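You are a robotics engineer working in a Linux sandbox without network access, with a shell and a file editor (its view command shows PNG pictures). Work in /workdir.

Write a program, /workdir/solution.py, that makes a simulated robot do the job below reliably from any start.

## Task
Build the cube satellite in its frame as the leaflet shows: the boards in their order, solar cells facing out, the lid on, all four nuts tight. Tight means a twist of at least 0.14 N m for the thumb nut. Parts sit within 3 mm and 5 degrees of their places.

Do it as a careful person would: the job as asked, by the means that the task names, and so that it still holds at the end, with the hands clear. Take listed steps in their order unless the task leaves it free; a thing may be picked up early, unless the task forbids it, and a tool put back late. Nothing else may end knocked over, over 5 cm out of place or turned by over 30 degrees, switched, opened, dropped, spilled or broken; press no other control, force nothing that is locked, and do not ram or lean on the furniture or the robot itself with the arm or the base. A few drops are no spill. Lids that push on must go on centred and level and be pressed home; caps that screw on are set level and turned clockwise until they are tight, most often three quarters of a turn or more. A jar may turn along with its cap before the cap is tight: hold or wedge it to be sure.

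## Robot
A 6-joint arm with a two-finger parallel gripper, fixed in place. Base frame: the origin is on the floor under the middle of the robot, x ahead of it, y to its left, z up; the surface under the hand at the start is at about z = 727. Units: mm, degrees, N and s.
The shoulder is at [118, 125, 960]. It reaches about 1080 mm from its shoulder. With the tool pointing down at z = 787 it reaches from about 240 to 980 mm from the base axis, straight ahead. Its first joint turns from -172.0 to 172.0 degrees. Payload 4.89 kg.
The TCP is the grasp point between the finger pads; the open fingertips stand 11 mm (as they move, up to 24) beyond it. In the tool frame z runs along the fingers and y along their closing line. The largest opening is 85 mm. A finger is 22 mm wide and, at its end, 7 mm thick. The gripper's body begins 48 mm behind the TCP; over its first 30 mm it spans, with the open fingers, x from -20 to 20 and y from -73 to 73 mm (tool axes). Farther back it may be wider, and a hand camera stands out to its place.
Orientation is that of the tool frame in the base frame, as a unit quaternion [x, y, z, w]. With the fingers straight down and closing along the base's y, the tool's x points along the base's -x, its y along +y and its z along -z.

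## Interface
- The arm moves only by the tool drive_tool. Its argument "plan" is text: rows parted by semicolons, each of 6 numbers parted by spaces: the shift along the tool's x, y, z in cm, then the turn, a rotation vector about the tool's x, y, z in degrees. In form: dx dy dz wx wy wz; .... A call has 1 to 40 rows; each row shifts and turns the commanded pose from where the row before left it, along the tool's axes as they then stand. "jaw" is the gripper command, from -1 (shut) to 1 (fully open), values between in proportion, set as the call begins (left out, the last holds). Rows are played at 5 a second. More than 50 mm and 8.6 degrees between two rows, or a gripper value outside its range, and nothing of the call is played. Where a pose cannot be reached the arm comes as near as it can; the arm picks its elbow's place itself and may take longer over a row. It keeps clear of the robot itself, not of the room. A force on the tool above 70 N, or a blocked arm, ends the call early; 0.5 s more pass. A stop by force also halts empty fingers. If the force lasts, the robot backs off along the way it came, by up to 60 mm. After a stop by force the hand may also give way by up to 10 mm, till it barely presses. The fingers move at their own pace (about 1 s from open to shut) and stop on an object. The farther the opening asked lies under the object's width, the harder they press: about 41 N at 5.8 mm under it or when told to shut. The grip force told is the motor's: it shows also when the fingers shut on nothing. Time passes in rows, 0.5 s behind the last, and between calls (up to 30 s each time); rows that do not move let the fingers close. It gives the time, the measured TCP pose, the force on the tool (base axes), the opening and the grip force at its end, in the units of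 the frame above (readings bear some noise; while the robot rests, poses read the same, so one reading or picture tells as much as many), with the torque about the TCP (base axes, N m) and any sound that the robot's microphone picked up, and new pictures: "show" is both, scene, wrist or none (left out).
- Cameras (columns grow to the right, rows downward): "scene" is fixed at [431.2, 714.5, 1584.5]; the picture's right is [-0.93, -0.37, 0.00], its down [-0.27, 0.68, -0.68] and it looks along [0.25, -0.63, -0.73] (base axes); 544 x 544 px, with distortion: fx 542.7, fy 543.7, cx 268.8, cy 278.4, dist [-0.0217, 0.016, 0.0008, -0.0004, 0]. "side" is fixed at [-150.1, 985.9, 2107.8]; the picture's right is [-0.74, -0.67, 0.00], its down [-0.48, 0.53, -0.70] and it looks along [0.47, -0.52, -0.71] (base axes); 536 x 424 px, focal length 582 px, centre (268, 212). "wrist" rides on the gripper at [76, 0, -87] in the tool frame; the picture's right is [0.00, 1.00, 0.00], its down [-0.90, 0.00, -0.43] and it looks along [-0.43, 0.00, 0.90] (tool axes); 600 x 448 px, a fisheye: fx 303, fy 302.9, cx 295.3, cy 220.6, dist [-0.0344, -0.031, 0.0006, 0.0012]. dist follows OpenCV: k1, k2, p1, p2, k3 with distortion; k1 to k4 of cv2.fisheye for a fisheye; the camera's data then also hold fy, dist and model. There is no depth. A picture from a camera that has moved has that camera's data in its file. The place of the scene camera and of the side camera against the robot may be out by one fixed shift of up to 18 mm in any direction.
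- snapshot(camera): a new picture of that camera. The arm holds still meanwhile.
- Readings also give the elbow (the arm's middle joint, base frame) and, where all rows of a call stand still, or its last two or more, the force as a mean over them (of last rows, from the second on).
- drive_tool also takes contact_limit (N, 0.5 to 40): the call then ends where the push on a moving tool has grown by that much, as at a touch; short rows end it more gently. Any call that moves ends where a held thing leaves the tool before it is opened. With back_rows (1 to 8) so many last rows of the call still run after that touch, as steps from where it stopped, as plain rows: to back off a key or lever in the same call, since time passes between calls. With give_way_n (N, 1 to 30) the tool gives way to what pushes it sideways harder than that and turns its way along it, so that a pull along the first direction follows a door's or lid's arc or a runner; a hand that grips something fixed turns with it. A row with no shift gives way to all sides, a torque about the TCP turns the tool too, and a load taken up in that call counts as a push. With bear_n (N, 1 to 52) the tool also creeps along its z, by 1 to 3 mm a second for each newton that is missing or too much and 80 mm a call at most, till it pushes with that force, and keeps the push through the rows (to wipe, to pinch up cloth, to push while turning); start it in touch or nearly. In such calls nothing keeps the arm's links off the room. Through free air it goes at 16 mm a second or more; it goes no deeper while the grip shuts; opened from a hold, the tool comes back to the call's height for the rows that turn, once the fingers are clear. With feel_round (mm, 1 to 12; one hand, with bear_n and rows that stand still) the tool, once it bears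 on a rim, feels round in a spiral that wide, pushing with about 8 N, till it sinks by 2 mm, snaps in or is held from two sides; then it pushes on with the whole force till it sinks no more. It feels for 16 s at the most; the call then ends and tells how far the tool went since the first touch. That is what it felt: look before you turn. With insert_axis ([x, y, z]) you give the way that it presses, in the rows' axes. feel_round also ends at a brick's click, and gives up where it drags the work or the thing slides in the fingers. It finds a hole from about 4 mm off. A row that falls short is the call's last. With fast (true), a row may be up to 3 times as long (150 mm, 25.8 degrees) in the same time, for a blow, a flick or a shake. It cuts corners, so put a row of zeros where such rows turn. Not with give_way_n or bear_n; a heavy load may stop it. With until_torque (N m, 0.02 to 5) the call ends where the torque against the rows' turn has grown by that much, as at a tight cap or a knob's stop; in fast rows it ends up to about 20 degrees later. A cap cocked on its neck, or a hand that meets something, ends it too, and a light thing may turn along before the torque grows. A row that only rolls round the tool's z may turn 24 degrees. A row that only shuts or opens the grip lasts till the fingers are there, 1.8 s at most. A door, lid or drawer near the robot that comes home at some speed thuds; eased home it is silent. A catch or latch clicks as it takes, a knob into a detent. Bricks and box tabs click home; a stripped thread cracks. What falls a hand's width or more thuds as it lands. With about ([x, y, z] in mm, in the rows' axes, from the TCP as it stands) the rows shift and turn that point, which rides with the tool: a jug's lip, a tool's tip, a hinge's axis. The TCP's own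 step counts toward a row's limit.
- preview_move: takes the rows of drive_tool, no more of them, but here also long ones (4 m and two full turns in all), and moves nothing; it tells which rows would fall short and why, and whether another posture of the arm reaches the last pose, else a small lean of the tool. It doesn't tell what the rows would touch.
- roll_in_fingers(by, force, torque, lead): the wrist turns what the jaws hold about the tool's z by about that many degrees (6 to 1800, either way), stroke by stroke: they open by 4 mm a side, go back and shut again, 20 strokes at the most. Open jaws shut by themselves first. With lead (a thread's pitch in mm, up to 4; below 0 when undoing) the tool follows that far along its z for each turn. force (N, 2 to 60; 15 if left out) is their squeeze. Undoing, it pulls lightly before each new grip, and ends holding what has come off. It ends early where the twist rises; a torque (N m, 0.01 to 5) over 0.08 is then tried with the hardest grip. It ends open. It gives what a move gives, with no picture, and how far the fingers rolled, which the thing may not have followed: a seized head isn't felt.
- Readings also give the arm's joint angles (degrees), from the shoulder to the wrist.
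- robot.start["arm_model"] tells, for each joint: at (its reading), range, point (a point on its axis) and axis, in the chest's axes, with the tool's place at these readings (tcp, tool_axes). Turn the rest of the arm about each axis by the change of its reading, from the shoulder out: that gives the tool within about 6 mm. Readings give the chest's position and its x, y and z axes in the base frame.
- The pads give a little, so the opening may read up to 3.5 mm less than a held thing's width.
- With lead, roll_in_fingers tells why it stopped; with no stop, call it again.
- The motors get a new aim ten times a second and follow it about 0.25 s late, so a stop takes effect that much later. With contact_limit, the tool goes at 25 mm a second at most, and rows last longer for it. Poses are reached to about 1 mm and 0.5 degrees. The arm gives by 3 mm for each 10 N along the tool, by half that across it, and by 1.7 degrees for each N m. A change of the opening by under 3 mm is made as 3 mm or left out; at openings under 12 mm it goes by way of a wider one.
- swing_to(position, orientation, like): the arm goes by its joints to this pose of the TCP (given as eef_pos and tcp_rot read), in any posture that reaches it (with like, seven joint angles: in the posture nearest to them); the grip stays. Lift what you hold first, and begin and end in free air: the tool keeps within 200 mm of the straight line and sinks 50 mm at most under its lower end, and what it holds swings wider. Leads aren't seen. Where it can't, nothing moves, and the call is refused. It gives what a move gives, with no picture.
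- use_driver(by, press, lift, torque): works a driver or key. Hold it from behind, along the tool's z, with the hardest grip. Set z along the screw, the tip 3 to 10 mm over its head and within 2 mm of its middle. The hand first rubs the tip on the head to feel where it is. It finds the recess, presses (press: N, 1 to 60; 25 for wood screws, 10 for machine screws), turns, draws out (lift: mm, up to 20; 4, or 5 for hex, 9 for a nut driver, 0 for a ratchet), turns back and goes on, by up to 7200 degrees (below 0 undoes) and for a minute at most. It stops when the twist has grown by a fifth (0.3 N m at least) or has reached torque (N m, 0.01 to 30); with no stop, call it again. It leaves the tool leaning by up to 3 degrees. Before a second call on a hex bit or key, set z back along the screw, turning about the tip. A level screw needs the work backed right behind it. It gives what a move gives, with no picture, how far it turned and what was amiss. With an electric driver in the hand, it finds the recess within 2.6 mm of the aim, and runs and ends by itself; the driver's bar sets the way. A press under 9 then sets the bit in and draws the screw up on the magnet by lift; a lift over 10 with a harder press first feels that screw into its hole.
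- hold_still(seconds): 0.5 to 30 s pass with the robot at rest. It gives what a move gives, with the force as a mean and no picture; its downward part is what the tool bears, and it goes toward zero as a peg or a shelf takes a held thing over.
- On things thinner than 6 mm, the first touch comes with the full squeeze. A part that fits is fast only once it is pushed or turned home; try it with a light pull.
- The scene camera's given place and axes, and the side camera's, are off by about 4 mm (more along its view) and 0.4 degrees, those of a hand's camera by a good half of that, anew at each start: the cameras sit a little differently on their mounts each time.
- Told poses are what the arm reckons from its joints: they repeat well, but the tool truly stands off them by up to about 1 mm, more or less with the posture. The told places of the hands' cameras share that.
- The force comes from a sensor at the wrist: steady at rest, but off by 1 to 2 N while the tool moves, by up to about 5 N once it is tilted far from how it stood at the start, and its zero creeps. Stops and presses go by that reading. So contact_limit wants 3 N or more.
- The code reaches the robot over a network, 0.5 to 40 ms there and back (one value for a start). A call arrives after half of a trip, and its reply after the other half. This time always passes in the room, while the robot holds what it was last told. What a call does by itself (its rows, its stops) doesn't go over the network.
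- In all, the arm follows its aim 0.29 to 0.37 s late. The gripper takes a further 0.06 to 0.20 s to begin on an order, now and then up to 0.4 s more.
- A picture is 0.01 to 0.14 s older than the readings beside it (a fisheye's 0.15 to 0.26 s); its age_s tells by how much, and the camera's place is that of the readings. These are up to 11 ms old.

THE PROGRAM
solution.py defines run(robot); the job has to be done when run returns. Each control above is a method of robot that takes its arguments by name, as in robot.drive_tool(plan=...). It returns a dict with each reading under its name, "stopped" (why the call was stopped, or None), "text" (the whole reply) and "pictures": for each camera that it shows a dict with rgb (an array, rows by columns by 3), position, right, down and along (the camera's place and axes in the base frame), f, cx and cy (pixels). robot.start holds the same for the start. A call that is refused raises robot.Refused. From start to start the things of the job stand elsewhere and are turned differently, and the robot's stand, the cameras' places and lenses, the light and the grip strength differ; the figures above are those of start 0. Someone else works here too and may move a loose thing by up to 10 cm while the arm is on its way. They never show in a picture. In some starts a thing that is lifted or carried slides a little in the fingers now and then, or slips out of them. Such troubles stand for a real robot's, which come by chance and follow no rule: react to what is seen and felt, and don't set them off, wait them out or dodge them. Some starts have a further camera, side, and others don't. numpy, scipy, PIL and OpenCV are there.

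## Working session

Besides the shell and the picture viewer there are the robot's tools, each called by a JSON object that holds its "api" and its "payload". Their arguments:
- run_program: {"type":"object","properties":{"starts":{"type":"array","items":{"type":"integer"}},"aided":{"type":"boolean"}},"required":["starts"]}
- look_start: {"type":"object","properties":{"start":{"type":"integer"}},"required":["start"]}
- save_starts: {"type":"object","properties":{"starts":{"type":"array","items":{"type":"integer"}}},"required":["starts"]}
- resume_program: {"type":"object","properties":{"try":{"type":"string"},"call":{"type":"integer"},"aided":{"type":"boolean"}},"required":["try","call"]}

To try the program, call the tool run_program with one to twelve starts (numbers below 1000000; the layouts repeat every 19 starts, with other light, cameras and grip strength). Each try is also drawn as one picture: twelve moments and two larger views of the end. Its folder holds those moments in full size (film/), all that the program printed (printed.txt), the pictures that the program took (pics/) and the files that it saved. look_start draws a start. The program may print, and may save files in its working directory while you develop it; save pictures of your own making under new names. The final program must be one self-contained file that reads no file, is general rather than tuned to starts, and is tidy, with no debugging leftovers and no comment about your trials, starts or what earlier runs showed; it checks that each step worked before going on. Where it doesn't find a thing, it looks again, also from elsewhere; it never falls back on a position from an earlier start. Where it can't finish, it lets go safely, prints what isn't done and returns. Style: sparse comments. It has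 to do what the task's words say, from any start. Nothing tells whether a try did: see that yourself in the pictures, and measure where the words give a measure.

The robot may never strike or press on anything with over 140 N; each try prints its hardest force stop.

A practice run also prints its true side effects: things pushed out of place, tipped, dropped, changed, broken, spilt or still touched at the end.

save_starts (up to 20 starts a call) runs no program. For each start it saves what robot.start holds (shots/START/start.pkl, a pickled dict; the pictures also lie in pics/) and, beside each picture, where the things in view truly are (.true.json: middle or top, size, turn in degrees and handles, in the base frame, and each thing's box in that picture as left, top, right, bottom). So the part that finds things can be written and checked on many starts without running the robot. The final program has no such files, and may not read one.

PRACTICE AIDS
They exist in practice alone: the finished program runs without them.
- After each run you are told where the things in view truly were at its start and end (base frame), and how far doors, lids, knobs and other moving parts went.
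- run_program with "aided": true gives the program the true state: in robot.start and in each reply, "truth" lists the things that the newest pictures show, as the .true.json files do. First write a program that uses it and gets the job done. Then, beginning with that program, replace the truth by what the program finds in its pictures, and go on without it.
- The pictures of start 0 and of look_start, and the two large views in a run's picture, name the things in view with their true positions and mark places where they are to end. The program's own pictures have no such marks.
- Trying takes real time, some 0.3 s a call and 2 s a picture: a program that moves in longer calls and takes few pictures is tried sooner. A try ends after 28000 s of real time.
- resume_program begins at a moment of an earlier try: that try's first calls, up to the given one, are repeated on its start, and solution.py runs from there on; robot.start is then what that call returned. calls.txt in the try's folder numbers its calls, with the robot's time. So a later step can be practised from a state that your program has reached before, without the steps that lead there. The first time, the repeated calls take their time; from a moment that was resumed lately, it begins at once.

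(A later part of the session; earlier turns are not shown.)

```bash
cd /workdir; ls; ls src dev; wc -l src/*.py dev/dbg.py dev/stats.py; cat src/a_head.py src/b_arm.py
```

```text
__pycache__
dev
ds
pics
runs
shots
solution.py
src
start0
v
dev:
ba0.py
base.py
build.sh
cal.pkl
cal0.npy
dbg.py
e1.py
e14.py
e15.py
e2.py
e3.py
e4.py
e5.py
e6.py
e7.py
e8.py
e9.py
geo.py
lay.py
load.py
mont.py
src_old1
stats.py
t1.py
t2.py
t3.py
t4.py
t5.py
t6.py
v1.py
v2.py
v3.py

src:
a_head.py
b_arm.py
c_view.py
d_fit.py
e_frame.py
f_parts.py
g_bench.py
h_job.py
  113 src/a_head.py
  143 src/b_arm.py
   84 src/c_view.py
  100 src/d_fit.py
   55 src/e_frame.py
  206 src/f_parts.py
  126 src/g_bench.py
  273 src/h_job.py
   43 dev/dbg.py
   31 dev/stats.py
 1174 total
"""Builds the cube satellite: three boards, four solar panels, the lid and four thumb nuts."""
import itertools

import cv2
import numpy as np
from scipy import ndimage
from scipy.optimize import least_squares
from scipy.spatial.transform import Rotation

DOWN = np.diag([-1.0, 1.0, -1.0])
UP = np.array([0.0, 0.0, 1.0])
STILL = np.zeros(6)
TABLE = 727.0


class Trouble(Exception):
    """A step that didn't work and may be tried again."""


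class Slipped(Trouble):
    """A part left the fingers."""


class Failure(Exception):
    """A step that can't be put right."""


def norm(v):
    return np.linalg.norm(v, axis=-1)


def wrap(angle):
    return (angle + 180) % 360 - 180


def turn(vector):
    return Rotation.from_rotvec(vector, degrees=True).as_matrix()


def vector_of(R):
    return Rotation.from_matrix(R).as_rotvec(degrees=True)


def heading(v):
    return np.degrees(np.arctan2(v[1], v[0]))


class Pose:
    def __init__(self, p=(0, 0, 0), R=np.eye(3)):
        self.p, self.R = np.array(p, float), R

    def __matmul__(self, other):
        return Pose(self(other.p), self.R @ other.R)

    def __call__(self, points):
        return np.asarray(points, float) @ self.R.T + self.p

    def inverse(self):
        return Pose(-self.R.T @ self.p, self.R.T)

    def shifted(self, v):
        return Pose(self.p + v, self.R)

    def raised(self, height):
        return self.shifted(UP * height)

    def at_height(self, z):
        return self.raised(z - self.p[2])

    def nudged(self, d):
        """Shifted by d[:3] and turned by d[3:], in its own axes."""
        return self @ Pose(d[:3], turn(d[3:]))

    def tipped(self, vector):
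        return Pose(self.p, turn(vector) @ self.R)

    @property
    def yaw(self):
        return heading(self.R[:, 0])


def level(p, yaw=0.0):
    return Pose(p, turn(UP * yaw))


def hand_at(p, yaw=0.0):
    """Fingers down; the camera is on the side opposite to the heading yaw."""
    return Pose(p, turn(UP * yaw) @ DOWN)


def leaning(p, angles):
    """A hand's pose from its lean about x and y and its heading."""
    return hand_at(p, angles[2]).tipped([angles[0], angles[1], 0])


def lean_of(up):
    """The level rotation vector that takes the vertical to this direction."""
    axis = np.cross(UP, up)
    return axis / (norm(axis) + 1e-12) * np.degrees(np.arctan2(norm(axis), up[2]))


class Box:
    """A solid that stands on a pose."""

    def __init__(self, pose, half_x, half_y, height):
        self.pose, self.half = pose @ Pose(UP * height / 2), np.array([half_x, half_y, height / 2])

    def points(self):
        return self.pose(np.array(list(itertools.product(np.linspace(-1, 1, 5), repeat=3))) * self.half)

    def distances(self, points):
        beyond = np.abs(self.pose.inverse()(points)) - self.half
        return norm(np.maximum(beyond, 0)) + np.minimum(beyond.max(-1), 0)


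class Arm:
    """Moves the tool to poses in the base frame and keeps the latest readings."""

    def __init__(self, robot):
        self.robot = robot
        model = robot.start['arm_model']
        point = np.array(model['point']) + robot.start['chest position']
        tcp = np.array(model['tcp']) + robot.start['chest position']
        side, wrist = np.array(model['axis'][1]), np.array(model['axis'][5])
        self.base = point[0]
        self.offset = (point[5] - point[0]) @ side
        self.links = sum(norm(np.cross(point[b] - point[a], side)) for a, b in ((1, 3), (3, 4)))
        self.knuckle = abs((point[6] - point[5]) @ wrist)
        self.length = norm(np.cross(tcp - point[5], wrist))
        self.roll_limit = model['range'][6][1] - 4
        self.holding = False
        self.read(robot.start)
        self.resync()
        picture = robot.start['pictures']['wrist']
        self.seat = self.told_seat = self.pose.inverse() @ Pose(picture['position'], axes_of(picture))

    def read(self, reply):
        self.reply = reply
        self.pose = Pose(reply['eef_pos'], Rotation.from_quat(reply['tcp_rot']).as_matrix())
        self.force = np.array(reply.get('mean force', reply['wrist_force']), float)
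        self.width = reply['grip_width']
        self.stopped = reply['stopped']

    def resync(self):
        self.aim = self.pose.shifted(-self.force * [0.15, 0.15, 0.3])
        self.samples = 0

    def posture(self, pose):
        """First joint, last joint and the spare length of the arm at a pose."""
        wrist = pose.p - self.length * pose.R[:, 2] - self.base
        first = heading(wrist) - np.degrees(np.arcsin(min(1, self.offset / norm(wrist[:2]))))
        side = turn(UP * first)[:, 1]
        out = np.cross(pose.R[:, 2], side)
        out /= norm(out)
        spare = self.links - norm(wrist - self.offset * side - self.knuckle * out)
        return first, np.degrees(np.arctan2(side @ pose.R[:, 0], side @ pose.R[:, 1])), spare

    def reaches(self, pose, spare=8.0):
        _, roll, left = self.posture(pose)
        return left >= spare and abs(roll) <= self.roll_limit

    def within_reach(self, pose, spare=8.0, pivot=0.0):
        """The pose, leant outward as far as the arm's length requires, about a point along the fingers."""
        for _ in range(12):
            first, _, left = self.posture(pose)
            if left > spare - 0.1:
                break
            lean = turn(UP * first)[:, 1] * np.degrees((left - spare) / (self.length + pivot))
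            pose = (pose @ Pose(UP * pivot)).tipped(lean) @ Pose(-UP * pivot)
        return pose

    def angles(self, pose):
        lean = lean_of(-pose.R[:, 2])
        first, roll, _ = self.posture(pose)
        yaw = heading((turn(-lean) @ pose.R @ DOWN)[:, 0])
        return np.r_[lean[:2], first - roll + wrap(yaw - first + roll)]

    def path(self, goal, step, swing):
        start, a, b = self.aim, self.angles(self.aim), self.angles(goal)
        n = int(np.ceil(max(0.5, norm(goal.p - start.p) / step, norm(b - a) / swing)))
        spare = min(8.0, self.posture(start)[2], self.posture(goal)[2])
        poses = [start] + [self.within_reach(leaning(start.p + t * (goal.p - start.p), a + t * (b - a)), spare)
                           for t in np.arange(1, n) / n]
        steps = [p.inverse() @ q for p, q in zip(poses, poses[1:] + [goal])]
        return [np.r_[s.p, vector_of(s.R)] for s in steps]

    def drive(self, rows, width=None, **options):
        if width is not None:
            options['jaw'] = float(np.clip(width / 42.5 - 1, -1, 1))
        plan = '; '.join(' '.join(f'{v:.4f}' for v in row / [10, 10, 10, 1, 1, 1]) for row in rows)
        self.read(self.robot.drive_tool(plan=plan, **options))
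        for row in rows:
            self.aim = self.aim.nudged(row)
        error = self.aim.inverse() @ self.pose
        loaded = norm(self.force) > 3.5
        if self.stopped or 'bear_n' in options or (norm(error.p) > 3 and not loaded):
            self.resync()
        elif not loaded:
            # The aim can't be read back, so it is averaged from the readings.
            self.samples += 1
            self.aim = self.aim.nudged(np.r_[error.p, vector_of(error.R)] * max(1 / self.samples, 0.25))
        if self.holding and (self.width < 1.2 or 'left the tool' in (self.stopped or '')):
            self.holding = False
            raise Slipped('a part slipped out of the fingers')
        return not self.stopped

    def go(self, goal, step=40.0, swing=8.0, rest=0, **options):
        rows = self.path(goal, step, swing) + [STILL] * rest
        while len(rows) > 40:
            early = {k: v for k, v in options.items() if k != 'show'}
            if not self.drive(rows[:36], **early):
                return False
            rows = rows[36:]
        return self.drive(rows, **options)

    def move(self, goal, **options):
        if not self.go(goal, **options):
            raise Trouble('the arm was stopped on its way')

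    def rise(self, height, **options):
        if self.aim.p[2] < height - 2:
            self.move(self.within_reach(self.aim.at_height(height), 4), **options)

    def travel(self, goal, height, **options):
        """Goes to a pose, crossing the table no lower than a height."""
        self.rise(height, step=options.get('step', 40.0))
        if goal.p[2] < height - 2:
            self.move(self.within_reach(goal.at_height(height)), **options)
        self.move(goal, **options)

    def lower(self, goal, limit=5.0):
        """Goes on slowly; tells whether it got there without a touch."""
        return self.go(goal, step=4, contact_limit=limit)

    def settle(self, goal):
        """Goes to a pose and corrects a sideways error larger than the arm's own steps."""
        self.move(goal, step=20, rest=1)
        for _ in range(2):
            error = (goal.p - self.pose.p) * [1, 1, 0]
            if norm(error) > 0.65:
                self.move(self.aim.shifted(0.6 * error))

    def roll(self, angle, step, pitch=0.0, **options):
        """Turns the hand clockwise about the fingers; tells whether nothing stopped it."""
        n = int(np.ceil(abs(angle) / step + 1e-6))
        return self.drive([np.array([0, 0, pitch / 360, 0, 0, 1]) * angle / n] * n, **options)

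    def grip(self, width):
        self.drive([STILL], width=width)
        return self.width

    def look(self):
        self.drive([STILL] * 2, show='wrist')
        picture = self.reply['pictures']['wrist']
        # The camera's axes are told more finely than the tool's.
        return View(picture, Pose(self.pose.p, axes_of(picture) @ self.told_seat.R.T), self.seat, self.width)
```

```bash
cd /workdir; cat src/h_job.py
```

```text
class Builder:
    def __init__(self, robot):
        self.arm = Arm(robot)
        self.bench = Bench(self.arm)
        self.kind = self.held = None

    def hand_clearance(self, hand, opening, kind):
        return self.bench.clearance(hand(np.concatenate(hand_pieces(opening))), kind)

    def choose_grip(self, kind, pose):
        best = None, np.inf
        for grip in sorted(kind.grips, key=lambda g: g.cost):
            cost = grip.cost + 20 * (not grip.direct)
            if cost < best[1] and self.arm.reaches(pose @ grip.hand):
                cost += 10 * max(0, 10 - self.hand_clearance(pose @ grip.hand, grip.opening, kind))
                best = min(best, (grip, cost), key=lambda t: t[1])
        if best[1] > 180:
            raise Trouble(f"the {kind.name} can't be reached")
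        return best[0]

    def close_on(self, kind, pose, grip, width):
        arm = self.arm
        hand = pose @ grip
        arm.settle(hand.raised(35))
        if not arm.lower(hand):
            raise Trouble(f'the fingers met something beside the {kind.name}')
        if not width - min(3.5, width / 2) < arm.grip(0) < width + 2:
            raise Trouble(f"the {kind.name} isn't gripped right")
        # The pads square the part up; only its place along them depends on where the hand stood.
        missed = (arm.pose.inverse() @ hand).p * [1, 0, 1]
        self.kind, self.held, arm.holding = kind, grip.inverse().shifted(missed), True

    def pick(self, kind):
        pose = self.bench.find(kind)
        grip = self.choose_grip(kind, pose)
        view = self.bench.look_from((pose @ grip.hand).raised(50 if kind is NUT else 100), grip.opening)
        seen = kind.locate(view, pose, 6)
        try:
            if seen is None or abs(wrap(seen.yaw - pose.yaw)) > 5:
                raise Trouble(f'the {kind.name} is no longer where it was')
            self.close_on(kind, seen, grip.hand, grip.width)
        except Trouble:
            self.bench.leads[kind].insert(0, pose)
            raise
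        return grip

    def take(self, kind):
        for _ in range(3):
            if self.pick(kind).direct:
                return
            self.put_down()
        raise Trouble(f"the {kind.name} can't be taken the right way round")

    def hand_for(self, pose):
        """The pose of the hand that brings the held part to a pose."""
        return self.arm.within_reach(pose @ self.held.inverse(), 3, self.held.p[2])

    def carry(self, pose):
        """Brings the held part to a pose, no higher on the way than it has to be."""
        arm, bench = self.arm, self.bench
        start, goal = arm.pose @ self.held, self.hand_for(pose)
        t = np.linspace(0, 1, 21)
        places = start.p + t[:, None] * (pose.p - start.p)
        heights = np.array([max(bench.height_over(p, 75, self.kind) + 10, bench.height_over(p, 110, self.kind) - 80, 20)
                            for p in places]) + bench.table + self.held.p[2]
        heights[[0, -1]] = np.maximum(heights[[0, -1]], [arm.aim.p[2], goal.p[2]])
        arm.rise(heights[0], step=25)
        first, a, b, i = arm.aim, arm.angles(arm.aim), arm.angles(goal), 0
        while i < len(t) - 1:
            i += 1 + np.argmax((heights[i + 1:] - heights[i]) / (t[i + 1:] - t[i]) + 1e-3 * t[i + 1:])
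            hand = leaning(first.p + t[i] * (goal.p - first.p), a + t[i] * (b - a))
            arm.move(arm.within_reach(hand.at_height(heights[i]), 3), step=25)
        if heights[-1] > goal.p[2] + 1:
            arm.move(goal, step=25)

    def free_place(self):
        """A place near the hand where the held part can be put down and then taken directly."""
        kind, arm = self.kind, self.arm
        direct = min(kind.grips, key=lambda g: g.cost)
        places = [self.bench.frame([x, y, 0]) for x in range(-250, -80, 20) for y in range(-220, 361, 20)]
        places.sort(key=lambda p: norm(p - arm.pose.p))
        for room, place, yaw in itertools.product((30, 15), places, (0, 70, -70)):
            pose = level(place, self.bench.frame.yaw + yaw)
            hands = pose @ self.held.inverse(), pose @ direct.hand
            if (all(arm.reaches(hand, 30) and abs(arm.posture(hand)[1]) < 160 for hand in hands)
                    and self.bench.clearance(kind.box(pose).points(), kind) > room
                    and all(self.hand_clearance(hand, direct.opening, kind) > 12 for hand in hands)):
                return pose
        raise Trouble('there is no free place on the mat')

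    def put_down(self):
        pose = self.free_place()
        self.carry(pose.raised(20))
        self.arm.lower(self.hand_for(pose.raised(-3)), 4)
        self.bench.leads[self.kind].insert(0, pose)
        self.release(16)

    def release(self, extra):
        self.arm.holding = False
        self.arm.grip(self.arm.width + extra)
        self.kind = self.held = None

    def foot(self):
        """The height of the held part's foot over the table."""
        return (self.arm.pose @ self.held).p[2] - self.bench.table

    def engaged(self):
        """Whether the held part resists a small push to both sides."""
        forces = []
        for shift in (2, -4, 2):
            self.arm.drive([np.array([0, shift, 0, 0, 0, 0]), STILL, STILL])
            forces.append(self.arm.force @ self.arm.pose.R[:, 1])
        print('PUSH', np.round(forces, 1))
        return forces[1] - forces[0] > 4

    def enter(self, goal, mouth):
        """Brings the held part over its place and into the mouth of its rods or slots."""
        arm, kind, table = self.arm, self.kind, self.bench.table
        over = goal.at_height(table + 142)
        self.carry(over)
        for reach in (2.5, 4, 5):
            if isinstance(kind, Plate):
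                held = kind.in_hand(self.bench.look(), self.held)
                if held is None:
                    raise Trouble(f"the {kind.name} doesn't sit right in the fingers")
                self.held = held
            else:
                self.bench.look()
            arm.settle(self.hand_for(over))
            if not arm.lower(self.hand_for(goal.at_height(table + mouth - 6)), 4):
                arm.drive([STILL] * 2, bear_n=8, feel_round=reach)
            off = goal.inverse() @ arm.pose @ self.held
            print('ENTER', kind.name, off.p.round(1), round(off.yaw, 1), round(self.foot(), 1))
            if abs(off.p[1]) < 2.2 and abs(off.yaw) < 2.5 and self.engaged():
                return
            arm.rise(self.hand_for(over).p[2], step=10)
        raise Trouble(f"the {kind.name} doesn't go in")

    def slide_down(self, goal):
        """Lowers the held part on its rods or in its slots, easing off where it rubs."""
        arm = self.arm
        for _ in range(4):
            arm.resync()
            part = arm.aim.shifted(arm.force * [0.15, 0.15, 0]) @ self.held
            if arm.lower(self.hand_for(level(part.p, part.yaw).at_height(goal.p[2])), 10):
                return
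            gap = (arm.pose @ self.held).p[2] - goal.p[2]
            if gap < 4:
                return
        if gap > 14:
            raise Trouble(f'the {self.kind.name} jams')

    def press_home(self, name, place, force):
        """Presses on the top of a part with shut fingers and checks its height."""
        arm = self.arm
        hand = hand_at(place + UP * tip_length(0), arm.angles(arm.aim)[2])
        arm.go(arm.within_reach(hand.raised(16), 3), step=10, contact_limit=12)
        arm.grip(0)
        arm.lower(arm.within_reach(hand.raised(-4), 3))
        arm.drive([STILL] * 5, bear_n=force)
        gap = arm.pose.p[2] - hand.p[2]
        print('GAP', name, round(gap, 2))
        arm.rise(self.bench.free_height)
        if abs(gap) > 2:
            raise Failure(f"the {name} isn't home: its top is off by {gap:.1f} mm")

    def stack(self, kind):
        goal = self.bench.frame.raised(kind.seat)
        self.take(kind)
        self.enter(goal, ROD_TOP)
        self.slide_down(goal.raised(-2))
        self.release(10)
        del self.bench.leads[kind]
        self.press_home(kind.name, goal(UP * kind.height), 20)

    def set_panel(self, side):
        arm = self.arm
        goal = self.bench.frame @ level([0, 0, 16], side) @ Pose([0, 46, 0])
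        pose = self.bench.find_panel()
        grips = [hand_at(UP * 78, yaw) for yaw in (0, 180)]
        grip = min(grips, key=lambda g: max(abs(arm.posture(p @ g)[1]) for p in (pose, goal)))
        pose = level(pose(UP * 78), pose.yaw).raised(-78)
        arm.travel((pose @ grip).raised(45), self.bench.free_height, width=24)
        self.close_on(PANEL, pose, grip, 3)
        self.enter(goal, POST_TOP)
        self.slide_down(goal.at_height(self.bench.table + 103 + tip_length(3) - self.held.p[2]))
        self.release(9)
        self.press_home(PANEL.name, goal(UP * 89), 8)

    def regrip_nut(self, place, yaw):
        arm = self.arm
        arm.grip(28)
        hand = hand_at(place + UP * 39, arm.posture(hand_at(place))[0] + yaw)
        arm.roll(arm.angles(arm.aim)[2] - arm.angles(hand)[2], 23)
        arm.move(hand)
        if not 16 < arm.grip(0) < 22:
            raise Trouble("the nut isn't on its rod")

    def run_down(self, place):
        """Turns the nut until it bears on the lid."""
        for stroke in range(12):
            self.regrip_nut(place, 150)
            free = self.arm.roll(300, 20, THREAD_PITCH, until_torque=0.08)
            print('RUN', stroke, round(self.arm.posture(self.arm.pose)[1] + 150), free)
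            if not free and stroke > 3:
                return
        raise Trouble("the nut doesn't run down its thread")

    def tighten(self, place):
        arm = self.arm
        for torque in (0.19, 0.19, 0.16, 0.16):
            self.regrip_nut(place, 60)
            free = arm.roll(90, 2.5, until_torque=torque)
            print('TIGHT', torque, round(arm.posture(arm.pose)[1] + 60), free, arm.reply['moment'][2])
            if not free:
                arm.roll(10, 2.5)
                return
        raise Failure("a nut doesn't get tight")

    def screw_nut(self, rod):
        arm = self.arm
        place = self.bench.frame(rod + UP * NUT.seat)
        self.take(NUT)
        goal = level(place, 180 - self.held.inverse().yaw)
        self.enter(goal, ROD_TOP)
        arm.lower(self.hand_for(goal), 4)
        print('NUTFOOT', round(self.foot(), 2))
        self.release(9)
        self.run_down(place)
        self.tighten(place)
        arm.grip(28)
        self.press_home(NUT.name, place + UP * NUT.height, 4)

    def recover(self):
        """Puts down what the hand still holds and lifts the hand clear."""
        arm = self.arm
        if arm.holding and self.kind is not PANEL:
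            self.put_down()
        elif self.kind in self.bench.leads:
            self.bench.leads[self.kind].insert(0, level(arm.pose.p).at_height(self.bench.table))
        self.kind = self.held = None
        arm.holding = False
        arm.grip(max(24, arm.width + 10))
        arm.rise(self.bench.free_height)

    def attempt(self, step, *arguments):
        for left in range(6, -1, -1):
            try:
                return step(*arguments)
            except Trouble as trouble:
                if not left:
                    raise
                print(f'Trying again: {trouble}.')
                self.recover()


def run(robot):
    builder = Builder(robot)
    steps = [('finding the frame', builder.bench.find_frame), ('finding the parts', builder.bench.survey)]
    steps += [(kind.name, builder.stack, kind) for kind in (BATTERY, COMPUTER, RADIO)]
    steps += [(f'{name} panel', builder.set_panel, side) for name, side in (('back', -90), ('left', 0), ('right', 180), ('front', 90))]
    steps += [(LID.name, builder.stack, LID)]
    steps += [(f'nut {k + 1}', builder.screw_nut, rod) for k, rod in enumerate(RODS)]
    try:
        while steps:
            builder.attempt(*steps[0][1:])
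            steps.pop(0)
        builder.arm.rise(builder.bench.table + 300, width=85)
        print('The satellite is built.')
    except (Trouble, Failure, robot.Refused) as trouble:
        print(f"Stopped: {trouble}. Not done: {', '.join(step[0] for step in steps)}.")
```

```bash
cd /workdir; cat src/c_view.py src/d_fit.py src/e_frame.py
```

```text
def tip_length(width):
    """How far the fingertips stand beyond the TCP at an opening."""
    return np.sqrt(57.5 ** 2 - (width / 2 - 5.5) ** 2) - 33


def hand_pieces(width):
    """The hand as convex pieces in the tool frame, each filled with points."""
    h, t = width / 2, tip_length(width)
    finger = [((-11, 11, h, h + 7, t), (-11, 11, h, h + 7, t - 8)),
              ((-11, 11, h, h + 13, t - 8), (-11, 11, h, h + 13, t - 38)),
              ((-14, 14, h, h + 31, t - 40), (-8, 8, 40, 70, -68 - 0.3 * width)),
              ((-20, 20, h, h + 15, t - 38), (-20, 20, 5, 25, -78))]
    mirrored = [[(x0, x1, -y1, -y0, z) for x0, x1, y0, y1, z in piece] for piece in finger]
    body = [((-20, 20, -25, 25, -48), (-20, 20, -42, 42, -103)),
            ((-38, 38, -38, 38, -103), (-40, 40, -40, 40, -200)),
            ((-54, -34, -18, 18, -81), (-54, -34, -18, 18, -120)),
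            ((62, 88, -14, 14, -85), (38, 100, -14, 14, -120))]
    return [np.array([(x, y, z) for x0, x1, y0, y1, z in np.linspace(*piece, 7)
                      for x in np.linspace(x0, x1, 4) for y in np.linspace(y0, y1, 4)])
            for piece in finger + mirrored + body]


def lookup(image, uv):
    flat = uv.reshape(-1, 2).astype(np.float32)
    padded = np.pad(flat, ((0, -len(flat) % 1024), (0, 0))).reshape(-1, 1024, 2)
    values = cv2.remap(image, padded, None, cv2.INTER_LINEAR)
    return values.reshape(-1, *image.shape[2:])[:len(flat)].reshape(uv.shape[:-1] + image.shape[2:])


def grid(half, step):
    t = np.arange(-round(half / step), round(half / step) + 1) * step
    return np.stack(np.meshgrid(t, t, [0.0], indexing='ij'), -1)[:, :, 0]


def axes_of(picture):
    return np.array([picture[k] for k in ('right', 'down', 'along')], float).T


class View:
    """A picture of the hand camera, with the pose of the tool that took it."""

    def __init__(self, picture, tool, seat, width):
        self.picture, self.tool, self.width = picture, tool, width
        self.camera = tool @ seat
        self.rgb = picture['rgb'].astype(np.float32)
        self.focal = np.array([picture['f'], picture.get('fy', picture['f'])])
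        self.centre = np.array([picture['cx'], picture['cy']])
        self.dist = np.array(picture['dist'], float)
        self.clear = self.unhidden()

    def unhidden(self):
        """1 where a pixel shows the room, 0 on the hand and outside the lens."""
        mask = np.zeros(self.rgb.shape[:2], np.uint8)
        cv2.circle(mask, tuple(self.centre.astype(int)), int(0.97 * self.focal[0]), 1, -1)
        for piece in hand_pieces(self.width)[:9]:
            cv2.fillConvexPoly(mask, cv2.convexHull(self.project(self.tool(piece)).astype(np.int32)), 0)
        return cv2.erode(mask, np.ones((7, 7)), borderValue=0).astype(np.float32)

    def project(self, points, camera=None):
        camera = camera or self.camera
        q = (np.asarray(points, float) - camera.p) @ camera.R
        r = norm(q[..., :2]) + 1e-9
        t = np.minimum(np.arctan2(r, q[..., 2]), 1.4)
        bent = t * np.polyval(np.r_[self.dist[::-1], 1], t * t)
        return q[..., :2] * (bent / r)[..., None] * self.focal + self.centre

    def sample(self, points):
        return lookup(self.rgb, self.project(points))

    def sees(self, points):
        return lookup(self.clear, self.project(points)) > 0.5

    def plan(self, pose, half, step):
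        """The square round a pose, seen along its z; rows go along its x."""
        return self.sample(pose(grid(half, step)))

    def hide(self, boxes):
        """Leaves out of all searches what these boxes cover."""
        for box in boxes:
            pixels = self.project(box.points())
            cv2.fillConvexPoly(self.clear, cv2.convexHull(pixels.astype(np.int32)), 0)
        return self


def rectangle(half_x, half_y, z=0.0, count=9):
    """Points of an outline and their outward normals."""
    t = np.linspace(-0.88, 0.88, count)[:, None]
    normals = np.repeat([[1.0, 0, 0], [-1, 0, 0], [0, 1, 0], [0, -1, 0]], count, axis=0)
    points = (normals + np.tile(t, (4, 1)) * np.cross(UP, normals)) * [half_x, half_y, 0] + UP * z
    return points, normals


def joined(*outlines):
    return tuple(np.concatenate(part) for part in zip(*outlines))


def spread(pose, reach, step, yaws=(0,)):
    """Positions and rotations round a pose."""
    places = pose(grid(reach, step).reshape(-1, 3))
    turns = np.array([pose.R @ turn(UP * yaw) for yaw in yaws])
    return np.repeat(places, len(turns), axis=0), np.tile(turns, (len(places), 1, 1))


def best_outline(view, image, outline, poses, gaps, contrast):
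    """The pose at which the image is most clearly higher inside the outline than outside."""
    points, normals = outline
    sides = np.concatenate([points + side * gap * normals for side in (-1, 1) for gap in gaps])
    pixels = view.project(np.einsum('nij,kj->nki', poses[1], sides) + poses[0][:, None])
    inner, outer = np.split(lookup(image, pixels), 2, axis=1)
    seen = np.minimum(*np.split(lookup(view.clear, pixels), 2, axis=1))
    scores = (np.tanh((inner - outer) / contrast) * seen).sum(1) / np.maximum(seen.sum(1), 0.7 * seen.shape[1])
    i = scores.argmax()
    return scores[i], Pose(poses[0][i], poses[1][i])


def summits(values, size, count):
    """Cells of the highest local maxima of a map."""
    cells = np.argwhere((values == ndimage.maximum_filter(values, size)) & (values > 0))
    return [tuple(c) for c in sorted(cells, key=lambda c: -values[tuple(c)])[:count]]


def ring_mean(image, inner, outer, step):
    radius = norm(grid(outer, step))
    zone = ((radius >= inner) & (radius <= outer)).astype(np.float32)
    return cv2.filter2D(image.astype(np.float32), -1, zone / zone.sum())


def find_spot(view, pose, reach, radius, rim, dark=True):
    """The pixel of a round spot near a pose: a dark one, or any that differs from its surround."""
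    step = 0.25
    if not view.sees(pose.p):
        return None
    picture = view.plan(pose, reach + rim, step)
    picture = -picture.mean(-1) if dark else norm(picture - np.median(picture, axis=(0, 1)))
    distance = norm(grid(rim, step))
    pattern = cv2.GaussianBlur((distance < radius).astype(np.float32), (0, 0), 0.7 / step)
    scores = cv2.matchTemplate(picture, pattern, cv2.TM_CCOEFF_NORMED, mask=(distance < rim).astype(np.float32))
    scores = np.nan_to_num(scores, posinf=0, neginf=0)
    i, j = np.unravel_index(scores.argmax(), scores.shape)
    if scores[i, j] < 0.75 or not (0 < i < len(scores) - 1 and 0 < j < len(scores) - 1):
        return None
    fine = [0.5 * (a - c) / (a - 2 * b + c - 1e-9) for a, b, c in (scores[i - 1:i + 2, j], scores[i, j - 1:j + 2])]
    return view.project(pose(np.r_[(np.add([i, j], fine) - len(scores) // 2) * step, 0]))


def find_edges(view, pose, outline, reach):
    """Outline points with the pixel and the direction of the sharpest change across each."""
    points, normals = outline
    t = np.linspace(-reach - 1, reach + 1, 41)
    across = points[:, None] + t[:, None] * normals[:, None]
    along = np.cross(UP, normals)[:, None]
    colours = sum(view.sample(pose(across + a * along)) for a in (-1.5, -0.75, 0, 0.75, 1.5)) / 5
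    change = norm(ndimage.gaussian_filter1d(colours, 0.5 / (t[1] - t[0]), axis=1, order=1)) / (t[1] - t[0])
    k = np.clip((change * (1 - 0.3 * np.abs(t / reach))).argmax(1), 1, len(t) - 2)
    a, b, c = (change[np.arange(len(k)), k + d] for d in (-1, 0, 1))
    shift = t[k] + (t[1] - t[0]) * np.clip(0.5 * (a - c) / (a - 2 * b + c - 1e-9), -1, 1)
    found = points + shift[:, None] * normals
    pixels = view.project(pose(found))
    direction = view.project(pose(found + along[:, 0])) - pixels
    direction = direction[:, ::-1] * [1, -1] / norm(direction)[:, None]
    good = (b > 4) & (np.abs(shift) < reach) & view.sees(pose(points))
    return points[good], pixels[good], direction[good]


def refine(view, pose, outline, holes, freedom, reaches, dark=True):
    """Fits a pose to edges and holes. Gives it with the share of edges and the number of holes that agree."""
    def errors(x):
        moved = pose.nudged(x * freedom)
        misses = view.project(moved(spots)) - centres
        return np.r_[((view.project(moved(points)) - pixels) * direction).sum(1) / 0.6, misses.ravel() / 0.25, x]

    x = np.zeros(6)
    for reach in reaches:
        moved = pose.nudged(x * freedom)
        points, pixels, direction = find_edges(view, moved, outline, reach)
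        found = [find_spot(view, moved @ Pose(hole), reach, 3.0, 4.8, dark) for hole in holes]
        spots = np.reshape([h for h, f in zip(holes, found) if f is not None], (-1, 3))
        centres = np.reshape([f for f in found if f is not None], (-1, 2))
        x = least_squares(errors, x, loss='soft_l1' if reach > 2 else 'cauchy', f_scale=1.5).x
    left = errors(x)
    share = (np.abs(left[:len(points)]) < 2).sum() / max(1, view.sees(moved(outline[0])).sum())
    return pose.nudged(x * freedom), share, (norm(left[len(points):-6].reshape(-1, 2)) < 5).sum()


# Frame axes: x from the FRONT side to the connector, z up from the table.
SCREWS = np.array([[x, y, 15.0] for x in (-71, 71) for y in (-71, 71)])
RODS = np.array([[30.0, 30, 0], [-30, -24, 0], [30, -30, 0], [-30, 24, 0]])
POST_TOP, ROD_TOP, THREAD_PITCH = 106, 123, 0.8


def table_below(view, z, step):
    return level(view.camera.p * [1, 1, 0] + UP * z)(grid(1.2 * (view.camera.p[2] - z), step))


def find_frame(view, table):
    """Rough pose of the frame: a pale floor on a dark plate that has writing on one side."""
    pale = np.log(view.rgb.min(-1) + 8)
    places = table_below(view, table + 12, 4)
    below = lookup(pale, view.project(places))
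    floor, plate, mat = (ring_mean(below, a, b, 4) for a, b in ((0, 45), (62, 80), (110, 125)))
    likeness = np.minimum(floor - plate, 2 * (mat - plate)) * (ring_mean(view.sees(places), 0, 80, 4) > 0.9)
    points, normals = rectangle(80, 80, 8, 6)
    outline = joined(rectangle(50.5, 50.5, 16, 12), (points, -normals))
    tries = [best_outline(view, pale, outline, spread(level([*places[cell][:2], table]), 30, 5, range(-45, 45, 5)), (3, 7), 0.15)
             for cell in summits(likeness, 15, 5)]
    score, pose = max(tries, key=lambda t: t[0], default=(0, None))
    if score < 0.45:
        return None
    pose = best_outline(view, pale, outline, spread(pose, 7, 1, range(-6, 7)), (1.5, 4), 0.3)[1]
    label = np.array([[x, y, 8.0] for x in range(-72, -58) for y in range(-22, 23)])
    sides = [pose.nudged([0, 0, 0, 0, 0, a]) for a in (0, 90, 180, 270)]
    return max(sides, key=lambda side: np.percentile(view.sample(side(label))[:, 0], 85))


def calibrate(views, frame, seat):
    """Fits the frame's pose and the camera's seat on the hand to the screws seen in all views."""
    def unpack(x):
        return frame.nudged([x[0], x[1], x[2], 0, 0, x[3]]), seat.nudged(x[4:])

    def errors(x):
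        pose, mount = unpack(x)
        misses = [view.project(pose(screw), view.tool @ mount) - pixel for view, screw, pixel in seen]
        return np.r_[np.ravel(misses), x[4:] / [12, 12, 12, 1, 1, 1]]

    x = np.zeros(10)
    for reach, scale in ((9, 2.0), (3, 0.5), (1.5, 0.4)):
        pose, mount = unpack(x)
        seen = []
        for view in views:
            view.camera = view.tool @ mount
            pixels = [find_spot(view, pose @ Pose(screw), reach, 1.8, 3.2) for screw in SCREWS]
            seen += [(view, screw, pixel) for screw, pixel in zip(SCREWS, pixels) if pixel is not None]
        if len(seen) < 12:
            return None
        x = least_squares(errors, x, loss='cauchy', f_scale=scale).x
    misses = norm(errors(x)[:-6].reshape(-1, 2))
    return unpack(x) if (misses < 0.8).sum() >= 14 else None
```

```bash
cd /workdir; cat src/f_parts.py src/g_bench.py
```

```text
def mat_colour(view, frame):
    points = np.concatenate([rectangle(half, half, 0, 30)[0][30:] for half in (100, 120, 140)])
    return np.median(view.sample(frame(points))[view.sees(frame(points))], axis=0)


def tinted(view, tint):
    """How much of a colour each pixel has, set against the mat."""
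    levels = np.log((cv2.GaussianBlur(view.rgb, (0, 0), 0.7) + 6) / (view.mat + 6)).astype(np.float32)
    return tint(*np.moveaxis(levels, -1, 0))


class Grip:
    """A way to take a part; direct if the part can be fitted without taking it anew."""

    def __init__(self, width, opening, tips, yaw, tilt, cost, direct):
        self.width, self.opening, self.cost, self.direct = width, opening, cost, direct
        corner = 11 * abs(np.sin(np.radians(tilt)))
        self.hand = hand_at(UP * (tips + corner), yaw).nudged([0, 0, 0, 0, tilt, 0]) @ Pose(-UP * tip_length(width))


class Plate:
    """A flat square part with the four keyed holes and a block on top to take it by."""

    def __init__(self, name, tint, half, top, height, block, tips, seat):
        self.name, self.tint, self.half, self.top, self.height, self.seat = name, tint, half, top, height, seat
        self.holes = RODS + UP * top
        self.square = rectangle(half, half, top, 8)
        points, normals = rectangle(half, half, top, 14)
        board = half < 45
        covered = (normals[:, 0] > 0) | (normals[:, 0] == 0) & (block > 60)
        keep = ~(covered & (np.abs(np.cross(points, normals)[:, 2]) < 24) & board)
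        self.edges = points[keep], normals[keep]
        self.grips = []
        for yaw, tilt in itertools.product((0, 180, 90, -90), range(-30, 31, 6)):
            if board and yaw % 180:
                self.grips.append(Grip(2 * half, 85, top - 12, yaw, tilt, 40 + abs(tilt), False))
            else:
                self.grips.append(Grip(block, block + 18, tips, yaw, tilt, abs(tilt) + abs(yaw) / 90, yaw == tilt == 0))

    def box(self, pose):
        return Box(pose, self.half, self.half, self.height)

    def sightings(self, view, table):
        """Rough places of what has the part's colour and shape, with a score."""
        image = tinted(view, self.tint)
        places = table_below(view, table + self.top, 4)
        amount = np.clip(lookup(image * view.clear, view.project(places)), 0, 0.5)
        likeness = ring_mean(amount, 22, self.half, 4) - ring_mean(amount, 1.45 * self.half, 1.9 * self.half, 4)
        found = []
        for cell in summits(likeness - 0.04, 15, 3):
            poses = spread(level([*places[cell][:2], table]), 16, 4, range(0, 90, 6))
            found.append(best_outline(view, image, self.square, poses, (3, 6), 0.15))
        return [(score, pose) for score, pose in found if score > 0.4]

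    def locate(self, view, near, reach):
        """The pose of the part if it lies near a place, else None."""
        image = tinted(view, self.tint)
        score, pose = best_outline(view, image, self.square, spread(near, reach, 3, range(0, 90, 5)), (3, 6), 0.15)
        if score < 0.4:
            return None
        pose = best_outline(view, image, self.square, spread(pose, 3, 1, range(-4, 5)), (1.5,), 0.3)[1]
        pose = refine(view, pose, self.square, [], ON_TABLE, (2.5,))[0]
        sides = [pose.nudged([0, 0, 0, 0, 0, a]) for a in (0, 90, 180, 270)]
        counts = [sum(find_spot(view, side @ Pose(hole), 2, 3.0, 4.8) is not None for hole in self.holes) for side in sides]
        if max(counts) < 3 or counts.count(max(counts)) > 1:
            return None
        pose, share, holes = refine(view, sides[np.argmax(counts)], self.edges, self.holes, ON_TABLE, (2, 1.5))
        return level(pose.p, pose.yaw) if holes >= 3 and share > 0.4 else None

    def in_hand(self, view, expected):
        """Where the held part sits in the tool's axes, or None if it isn't made out."""
        points, normals = rectangle(self.half, self.half, self.top, 22)
        front = points[:, 0] < (-18 if self is BATTERY else 12)
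        fits = [refine(view, (view.tool @ expected).raised(-sag), (points[front], normals[front]), self.holes[[1, 3]],
                       IN_FINGERS, (3, 2, 1.2), self is not LID) for sag in (0, 3, 6, 10)]
        pose, share, holes = max(fits, key=lambda fit: fit[1] + 0.2 * fit[2])
        if share + 0.2 * holes < 0.75:
            return None
        pose = view.tool.inverse() @ pose
        slide = pose.p - expected.p
        return pose if slide[2] > 1.2 or abs(slide[0]) > 1.2 else expected


def darkness(view):
    return -np.log(cv2.GaussianBlur(view.rgb.mean(-1), (0, 0), 0.7) + 6)


def circle(radius, z):
    normals = np.array([turn(UP * a)[:, 0] for a in range(0, 360, 20)])
    return radius * normals + UP * z, normals


class Nut:
    name, half, height, seat = 'thumb nut', 9.5, 22, 110

    def __init__(self):
        self.grips = [Grip(19, 36, 10, yaw, tilt, abs(tilt) + abs(yaw) / 90, tilt == 0)
                      for yaw in range(-180, 180, 15) for tilt in range(-24, 25, 6)]

    def box(self, pose):
        return Box(pose, self.half, self.half, self.height)

    def sightings(self, view, table):
        image = darkness(view)
        places = table_below(view, table + 15, 2.5)
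        below = lookup(image, view.project(places))
        steep = norm(places - view.camera.p) < 1.3 * (view.camera.p[2] - table)
        likeness = (ring_mean(below, 0, 7, 2.5) - ring_mean(below, 16, 22, 2.5)) * view.sees(places) * steep
        found = []
        for cell in summits(likeness - 0.2, 9, 12):
            poses = spread(level([*places[cell][:2], table]), 4, 1)
            score, pose = best_outline(view, image, circle(11, 15), poses, (5, 8), 0.3)
            around = lookup(image, view.project(pose(circle(21, 15)[0])))
            if score > 0.6 and np.subtract(*np.percentile(around, [70, 20])) < 0.25:
                found.append((score, pose))
        return found

    def locate(self, view, near, reach):
        """The place of an upright nut: a black hole in a dark disc."""
        image = darkness(view)
        pose = best_outline(view, image, circle(9.5, 22), spread(near, reach, 1.5), (3.5,), 0.2)[1]
        pixel = find_spot(view, pose.raised(22), 6, 3.2, 6.5)
        if pixel is None:
            return None
        shift = least_squares(lambda x: view.project(pose([*x, 22])) - pixel, [0, 0]).x
        pose = level(pose([*shift, 0]))
        points, normals = circle(9.5, 22)
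        far = normals @ (pose.p - view.camera.p) > 0
        score = best_outline(view, image, (points[far], normals[far]), spread(pose, 0, 1), (2,), 0.15)[0]
        return pose if score > 0.6 else None


BATTERY = Plate('battery board', lambda r, g, b: b - g, 39, 24, 44, 65, 29, 16)
COMPUTER = Plate('computer board', lambda r, g, b: g - np.maximum(r, b), 39, 24, 40, 38, 27, 40)
RADIO = Plate('radio board', lambda r, g, b: r - np.maximum(g, b) - np.abs(g - b), 39, 24, 39, 40, 27, 64)
LID = Plate('lid', lambda r, g, b: np.minimum(r, g) - b, 51, 4, 17, 25, 6, 106)
NUT = Nut()
ON_TABLE = np.array([20, 20, 0.01, 0.01, 0.01, 20])
IN_FINGERS = np.array([6, 0.2, 8, 0.03, 8, 0.2])

# Panel axes: x along its width, y out of the cells, z up from its foot.
FACE = Pose([0, 1.5, 44.5], turn([-90, 0, 0]))
RACK_PITCH = 46.7


def cell_outline(depth):
    """The edges of a panel's cells, down to a depth under their top, in the axes of its face."""
    sides = [([side * 37.5, y - 37, 0], [side, 0, 0]) for side in (-1, 1) for y in np.arange(9, depth, 4)]
    top = [([x, -37, 0], [0, -1, 0]) for x in range(-24, 25, 8)]
    return tuple(np.array(part, float) for part in zip(*sides, *top))


def standing(outline, pose):
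    return pose(outline[0]), outline[1] @ pose.R.T


def blue(r, g, b):
    return b - r


def find_rack(view, table):
    """A score and the middle of the row of four panels."""
    image = tinted(view, blue)
    places = table_below(view, table + 70, 5)
    likeness = ring_mean(np.clip(lookup(image * view.clear, view.project(places)) - 0.5, 0, 0.5), 0, 80, 5)
    row = joined(*(standing(cell_outline(22), FACE.shifted([0, k * RACK_PITCH, 0])) for k in (-1.5, -0.5, 0.5, 1.5)))
    best = 0, None
    for cell in summits(likeness - 0.03, 25, 2):
        near = level([*places[cell][:2], table + 5])
        facing = heading(view.camera.p - near.p) - 90
        pose = best_outline(view, image, row, spread(near, 48, 4, facing + np.arange(-72, 73, 6)), (4,), 0.5)[1]
        found = best_outline(view, image, row, spread(pose, 4, 1, range(-4, 5)), (2, 4), 0.5)
        best = max(best, found, key=lambda t: t[0])
    return best


def locate_panel(view, near):
    """The pose of a panel that stands near a place with its cells toward the camera, or None."""
    image = tinted(view, blue)
    outline = cell_outline(55)
    score, pose = best_outline(view, image, standing(outline, FACE), spread(near, 20, 1.5, (-3, 0, 3)), (1.5, 3), 0.5)
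    if score < 0.6:
        return None
    face, share, _ = refine(view, pose @ FACE, outline, [], np.array([10, 0.3, 10, 1, 2, 0.5]), (2, 1.5))
    return face @ FACE.inverse() if share > 0.7 else None


class Panel:
    name, half, height = 'solar panel', 43, 89


PANEL = Panel()
LEAFLET_LEAN = turn([0, 37, 0])


def find_leaflet(view, frame):
    """A score and the middle of the lower edge of the leaflet that leans behind the frame."""
    image = tinted(view, lambda r, g, b: r - b)
    foot = [([0, y, 0], [0, 0, -1]) for y in range(-190, 191, 20)]
    ends = [([0, 200 * side, z], [0, side, 0]) for side in (-1, 1) for z in range(10, 80, 15)]
    outline = standing([np.array(part, float) for part in zip(*foot, *ends)], Pose(R=LEAFLET_LEAN))
    poses = spread(frame.nudged([120, 0, 0, 0, 0, 0]), 150, 6, range(-18, 19, 3))
    behind = np.abs(frame.inverse()(poses[0])[:, 0] - 120) < 80
    return best_outline(view, image, outline, (poses[0][behind], poses[1][behind]), (4, 8), 0.12)


class Bench:
    """Finds the things on the table and remembers where they were last seen."""

    def __init__(self, arm):
        self.arm = arm
        self.table = TABLE
        self.frame = self.rack = self.leaflet = self.mat = None
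        self.fixed = []
        self.leads = {kind: [] for kind in (BATTERY, COMPUTER, RADIO, LID, NUT)}

    @property
    def free_height(self):
        return self.table + 165

    def look(self):
        view = self.arm.look()
        view.mat = self.mat
        return view

    def look_from(self, pose, width=85):
        self.arm.travel(self.arm.within_reach(pose), self.free_height, width=width)
        return self.look()

    def find_frame(self):
        for place in ((830, 20), (800, -200), (800, 240), (650, 0), (620, -300), (620, 300)):
            frame = find_frame(self.look_from(hand_at([*place, self.table + 305])), self.table)
            if frame is None:
                continue
            view = self.look_from(hand_at(frame.p + [40, 0, 280]))
            frame = find_frame(view, self.table)
            if frame is not None and self.measure_frame(frame):
                return
        raise Trouble("the frame wasn't found")

    def measure_frame(self, rough):
        """Looks at the frame from all sides, which also gives the camera's true seat on the hand."""
        poses = [hand_at([40, 0, 253]), hand_at([-20, 0, 165])]
        poses += [hand_at(UP * 165, yaw) for yaw in (-90, -160, 90, 150)]
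        poses += [Pose(UP * 13, turn(lean)) @ hand_at(UP * 185) for lean in ((25, 0, 0), (-25, 0, 0), (0, -22, 0))]
        poses = [rough @ pose for pose in poses]
        views = [self.look_from(pose) for pose in poses if self.arm.reaches(pose, -40)]
        found = calibrate(views, rough, self.arm.seat)
        if found is None:
            return False
        self.frame, self.arm.seat = found
        self.table = self.frame.p[2]
        self.mat = views[0].mat = mat_colour(views[0], self.frame)
        leaflet = find_leaflet(views[0], self.frame)[1]
        self.leaflet = Box(leaflet @ Pose(R=LEAFLET_LEAN), 3, 205, 340)
        self.fixed = [Box(self.frame, 82, 82, 16), Box(self.frame, 52, 52, 110), Box(self.frame, 40, 40, 132), self.leaflet]
        return True

    def on_mat(self, pose):
        x, y, _ = self.frame.inverse()(pose.p)
        return -340 < x < 240 and abs(y) < 500

    def boxes(self, but=None):
        loose = [kind.box(pose) for kind, poses in self.leads.items() if kind is not but or kind is NUT
                 for pose in (poses if kind is NUT else poses[:1])]
        return self.fixed + loose

    def clearance(self, points, but=None):
        return min(box.distances(points).min() for box in self.boxes(but))

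    def height_over(self, place, radius, but=None):
        """How high things stand within a radius of a place."""
        levels = np.arange(0, 141, 5)
        column = np.array([*place[:2], self.table]) + UP * levels[:, None]
        return max([box.points()[:, 2].max() - self.table for box in self.boxes(but)
                    if box is not self.leaflet and box.distances(column).min() < radius], default=0)

    def spot(self, kind, views, skip=()):
        """Rough places of a kind of part in some views, the likeliest first."""
        hidden = self.fixed + [other.box(poses[0]) for other, poses in self.leads.items()
                               if poses and kind is NUT and other is not NUT]
        seen = [s for view in views for s in kind.sightings(view.hide(hidden), self.table) if self.on_mat(s[1])]
        places = list(skip)
        for _, pose in sorted(seen, key=lambda s: -s[0]):
            if all(norm(pose.p - other.p) > kind.half + 6 for other in places):
                places.append(pose)
        return places[len(skip):]

    def survey(self, number=0):
        near, far, side = ((-190, -20, 0), (-130, 60, 110), (-230, 20, -110))[number % 3]
        places = [(near, -270), (far, -270), (far, 0), (far, 290), (near, 290), (near, 0)]
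        views = [self.look_from(self.frame @ hand_at([x, y + side, 300])) for x, y in places]
        if self.rack is None:
            self.find_rack(views)
        for kind in self.leads:
            self.leads[kind] = self.spot(kind, views)

    def find_rack(self, views):
        score, rack = max((find_rack(view.hide(self.fixed), self.table) for view in views), key=lambda t: t[0])
        if score > 0.4:
            self.rack = rack
            self.fixed += [Box(rack.at_height(self.table), 50, 95, 20), Box(rack, 46, 74, 92)]

    def find(self, kind):
        """Looks down on the places where a part was seen until it is there, and searches anew if it isn't."""
        for number in range(4):
            tried = []
            while self.leads[kind] and len(tried) < 8:
                near = self.leads[kind].pop(0)
                tried.append(near)
                yaw = self.arm.posture(hand_at(near.p))[0]
                view = self.look_from(hand_at(near.p, yaw).at_height(self.free_height))
                pose = kind.locate(view, near, 12)
                if pose is not None:
                    return pose
                self.leads[kind] = self.spot(kind, [view], tried + self.leads[kind])[:2] + self.leads[kind]
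            if number < 3:
                self.survey(number)
        raise Trouble(f"no {kind.name} was found")

    def find_panel(self):
        """The panel that stands foremost in the rack."""
        for number in range(3):
            for k in np.arange(2.5, -3, -1) if self.rack else ():
                slot = self.rack.nudged([0, k * RACK_PITCH, 0, 0, 0, 0])
                pose = locate_panel(self.look_from(slot @ hand_at([0, 20 - 10 * number, 130], -90)), slot)
                if pose is not None:
                    return pose
            self.survey(number + 1)
        raise Trouble('no solar panel was found')
```

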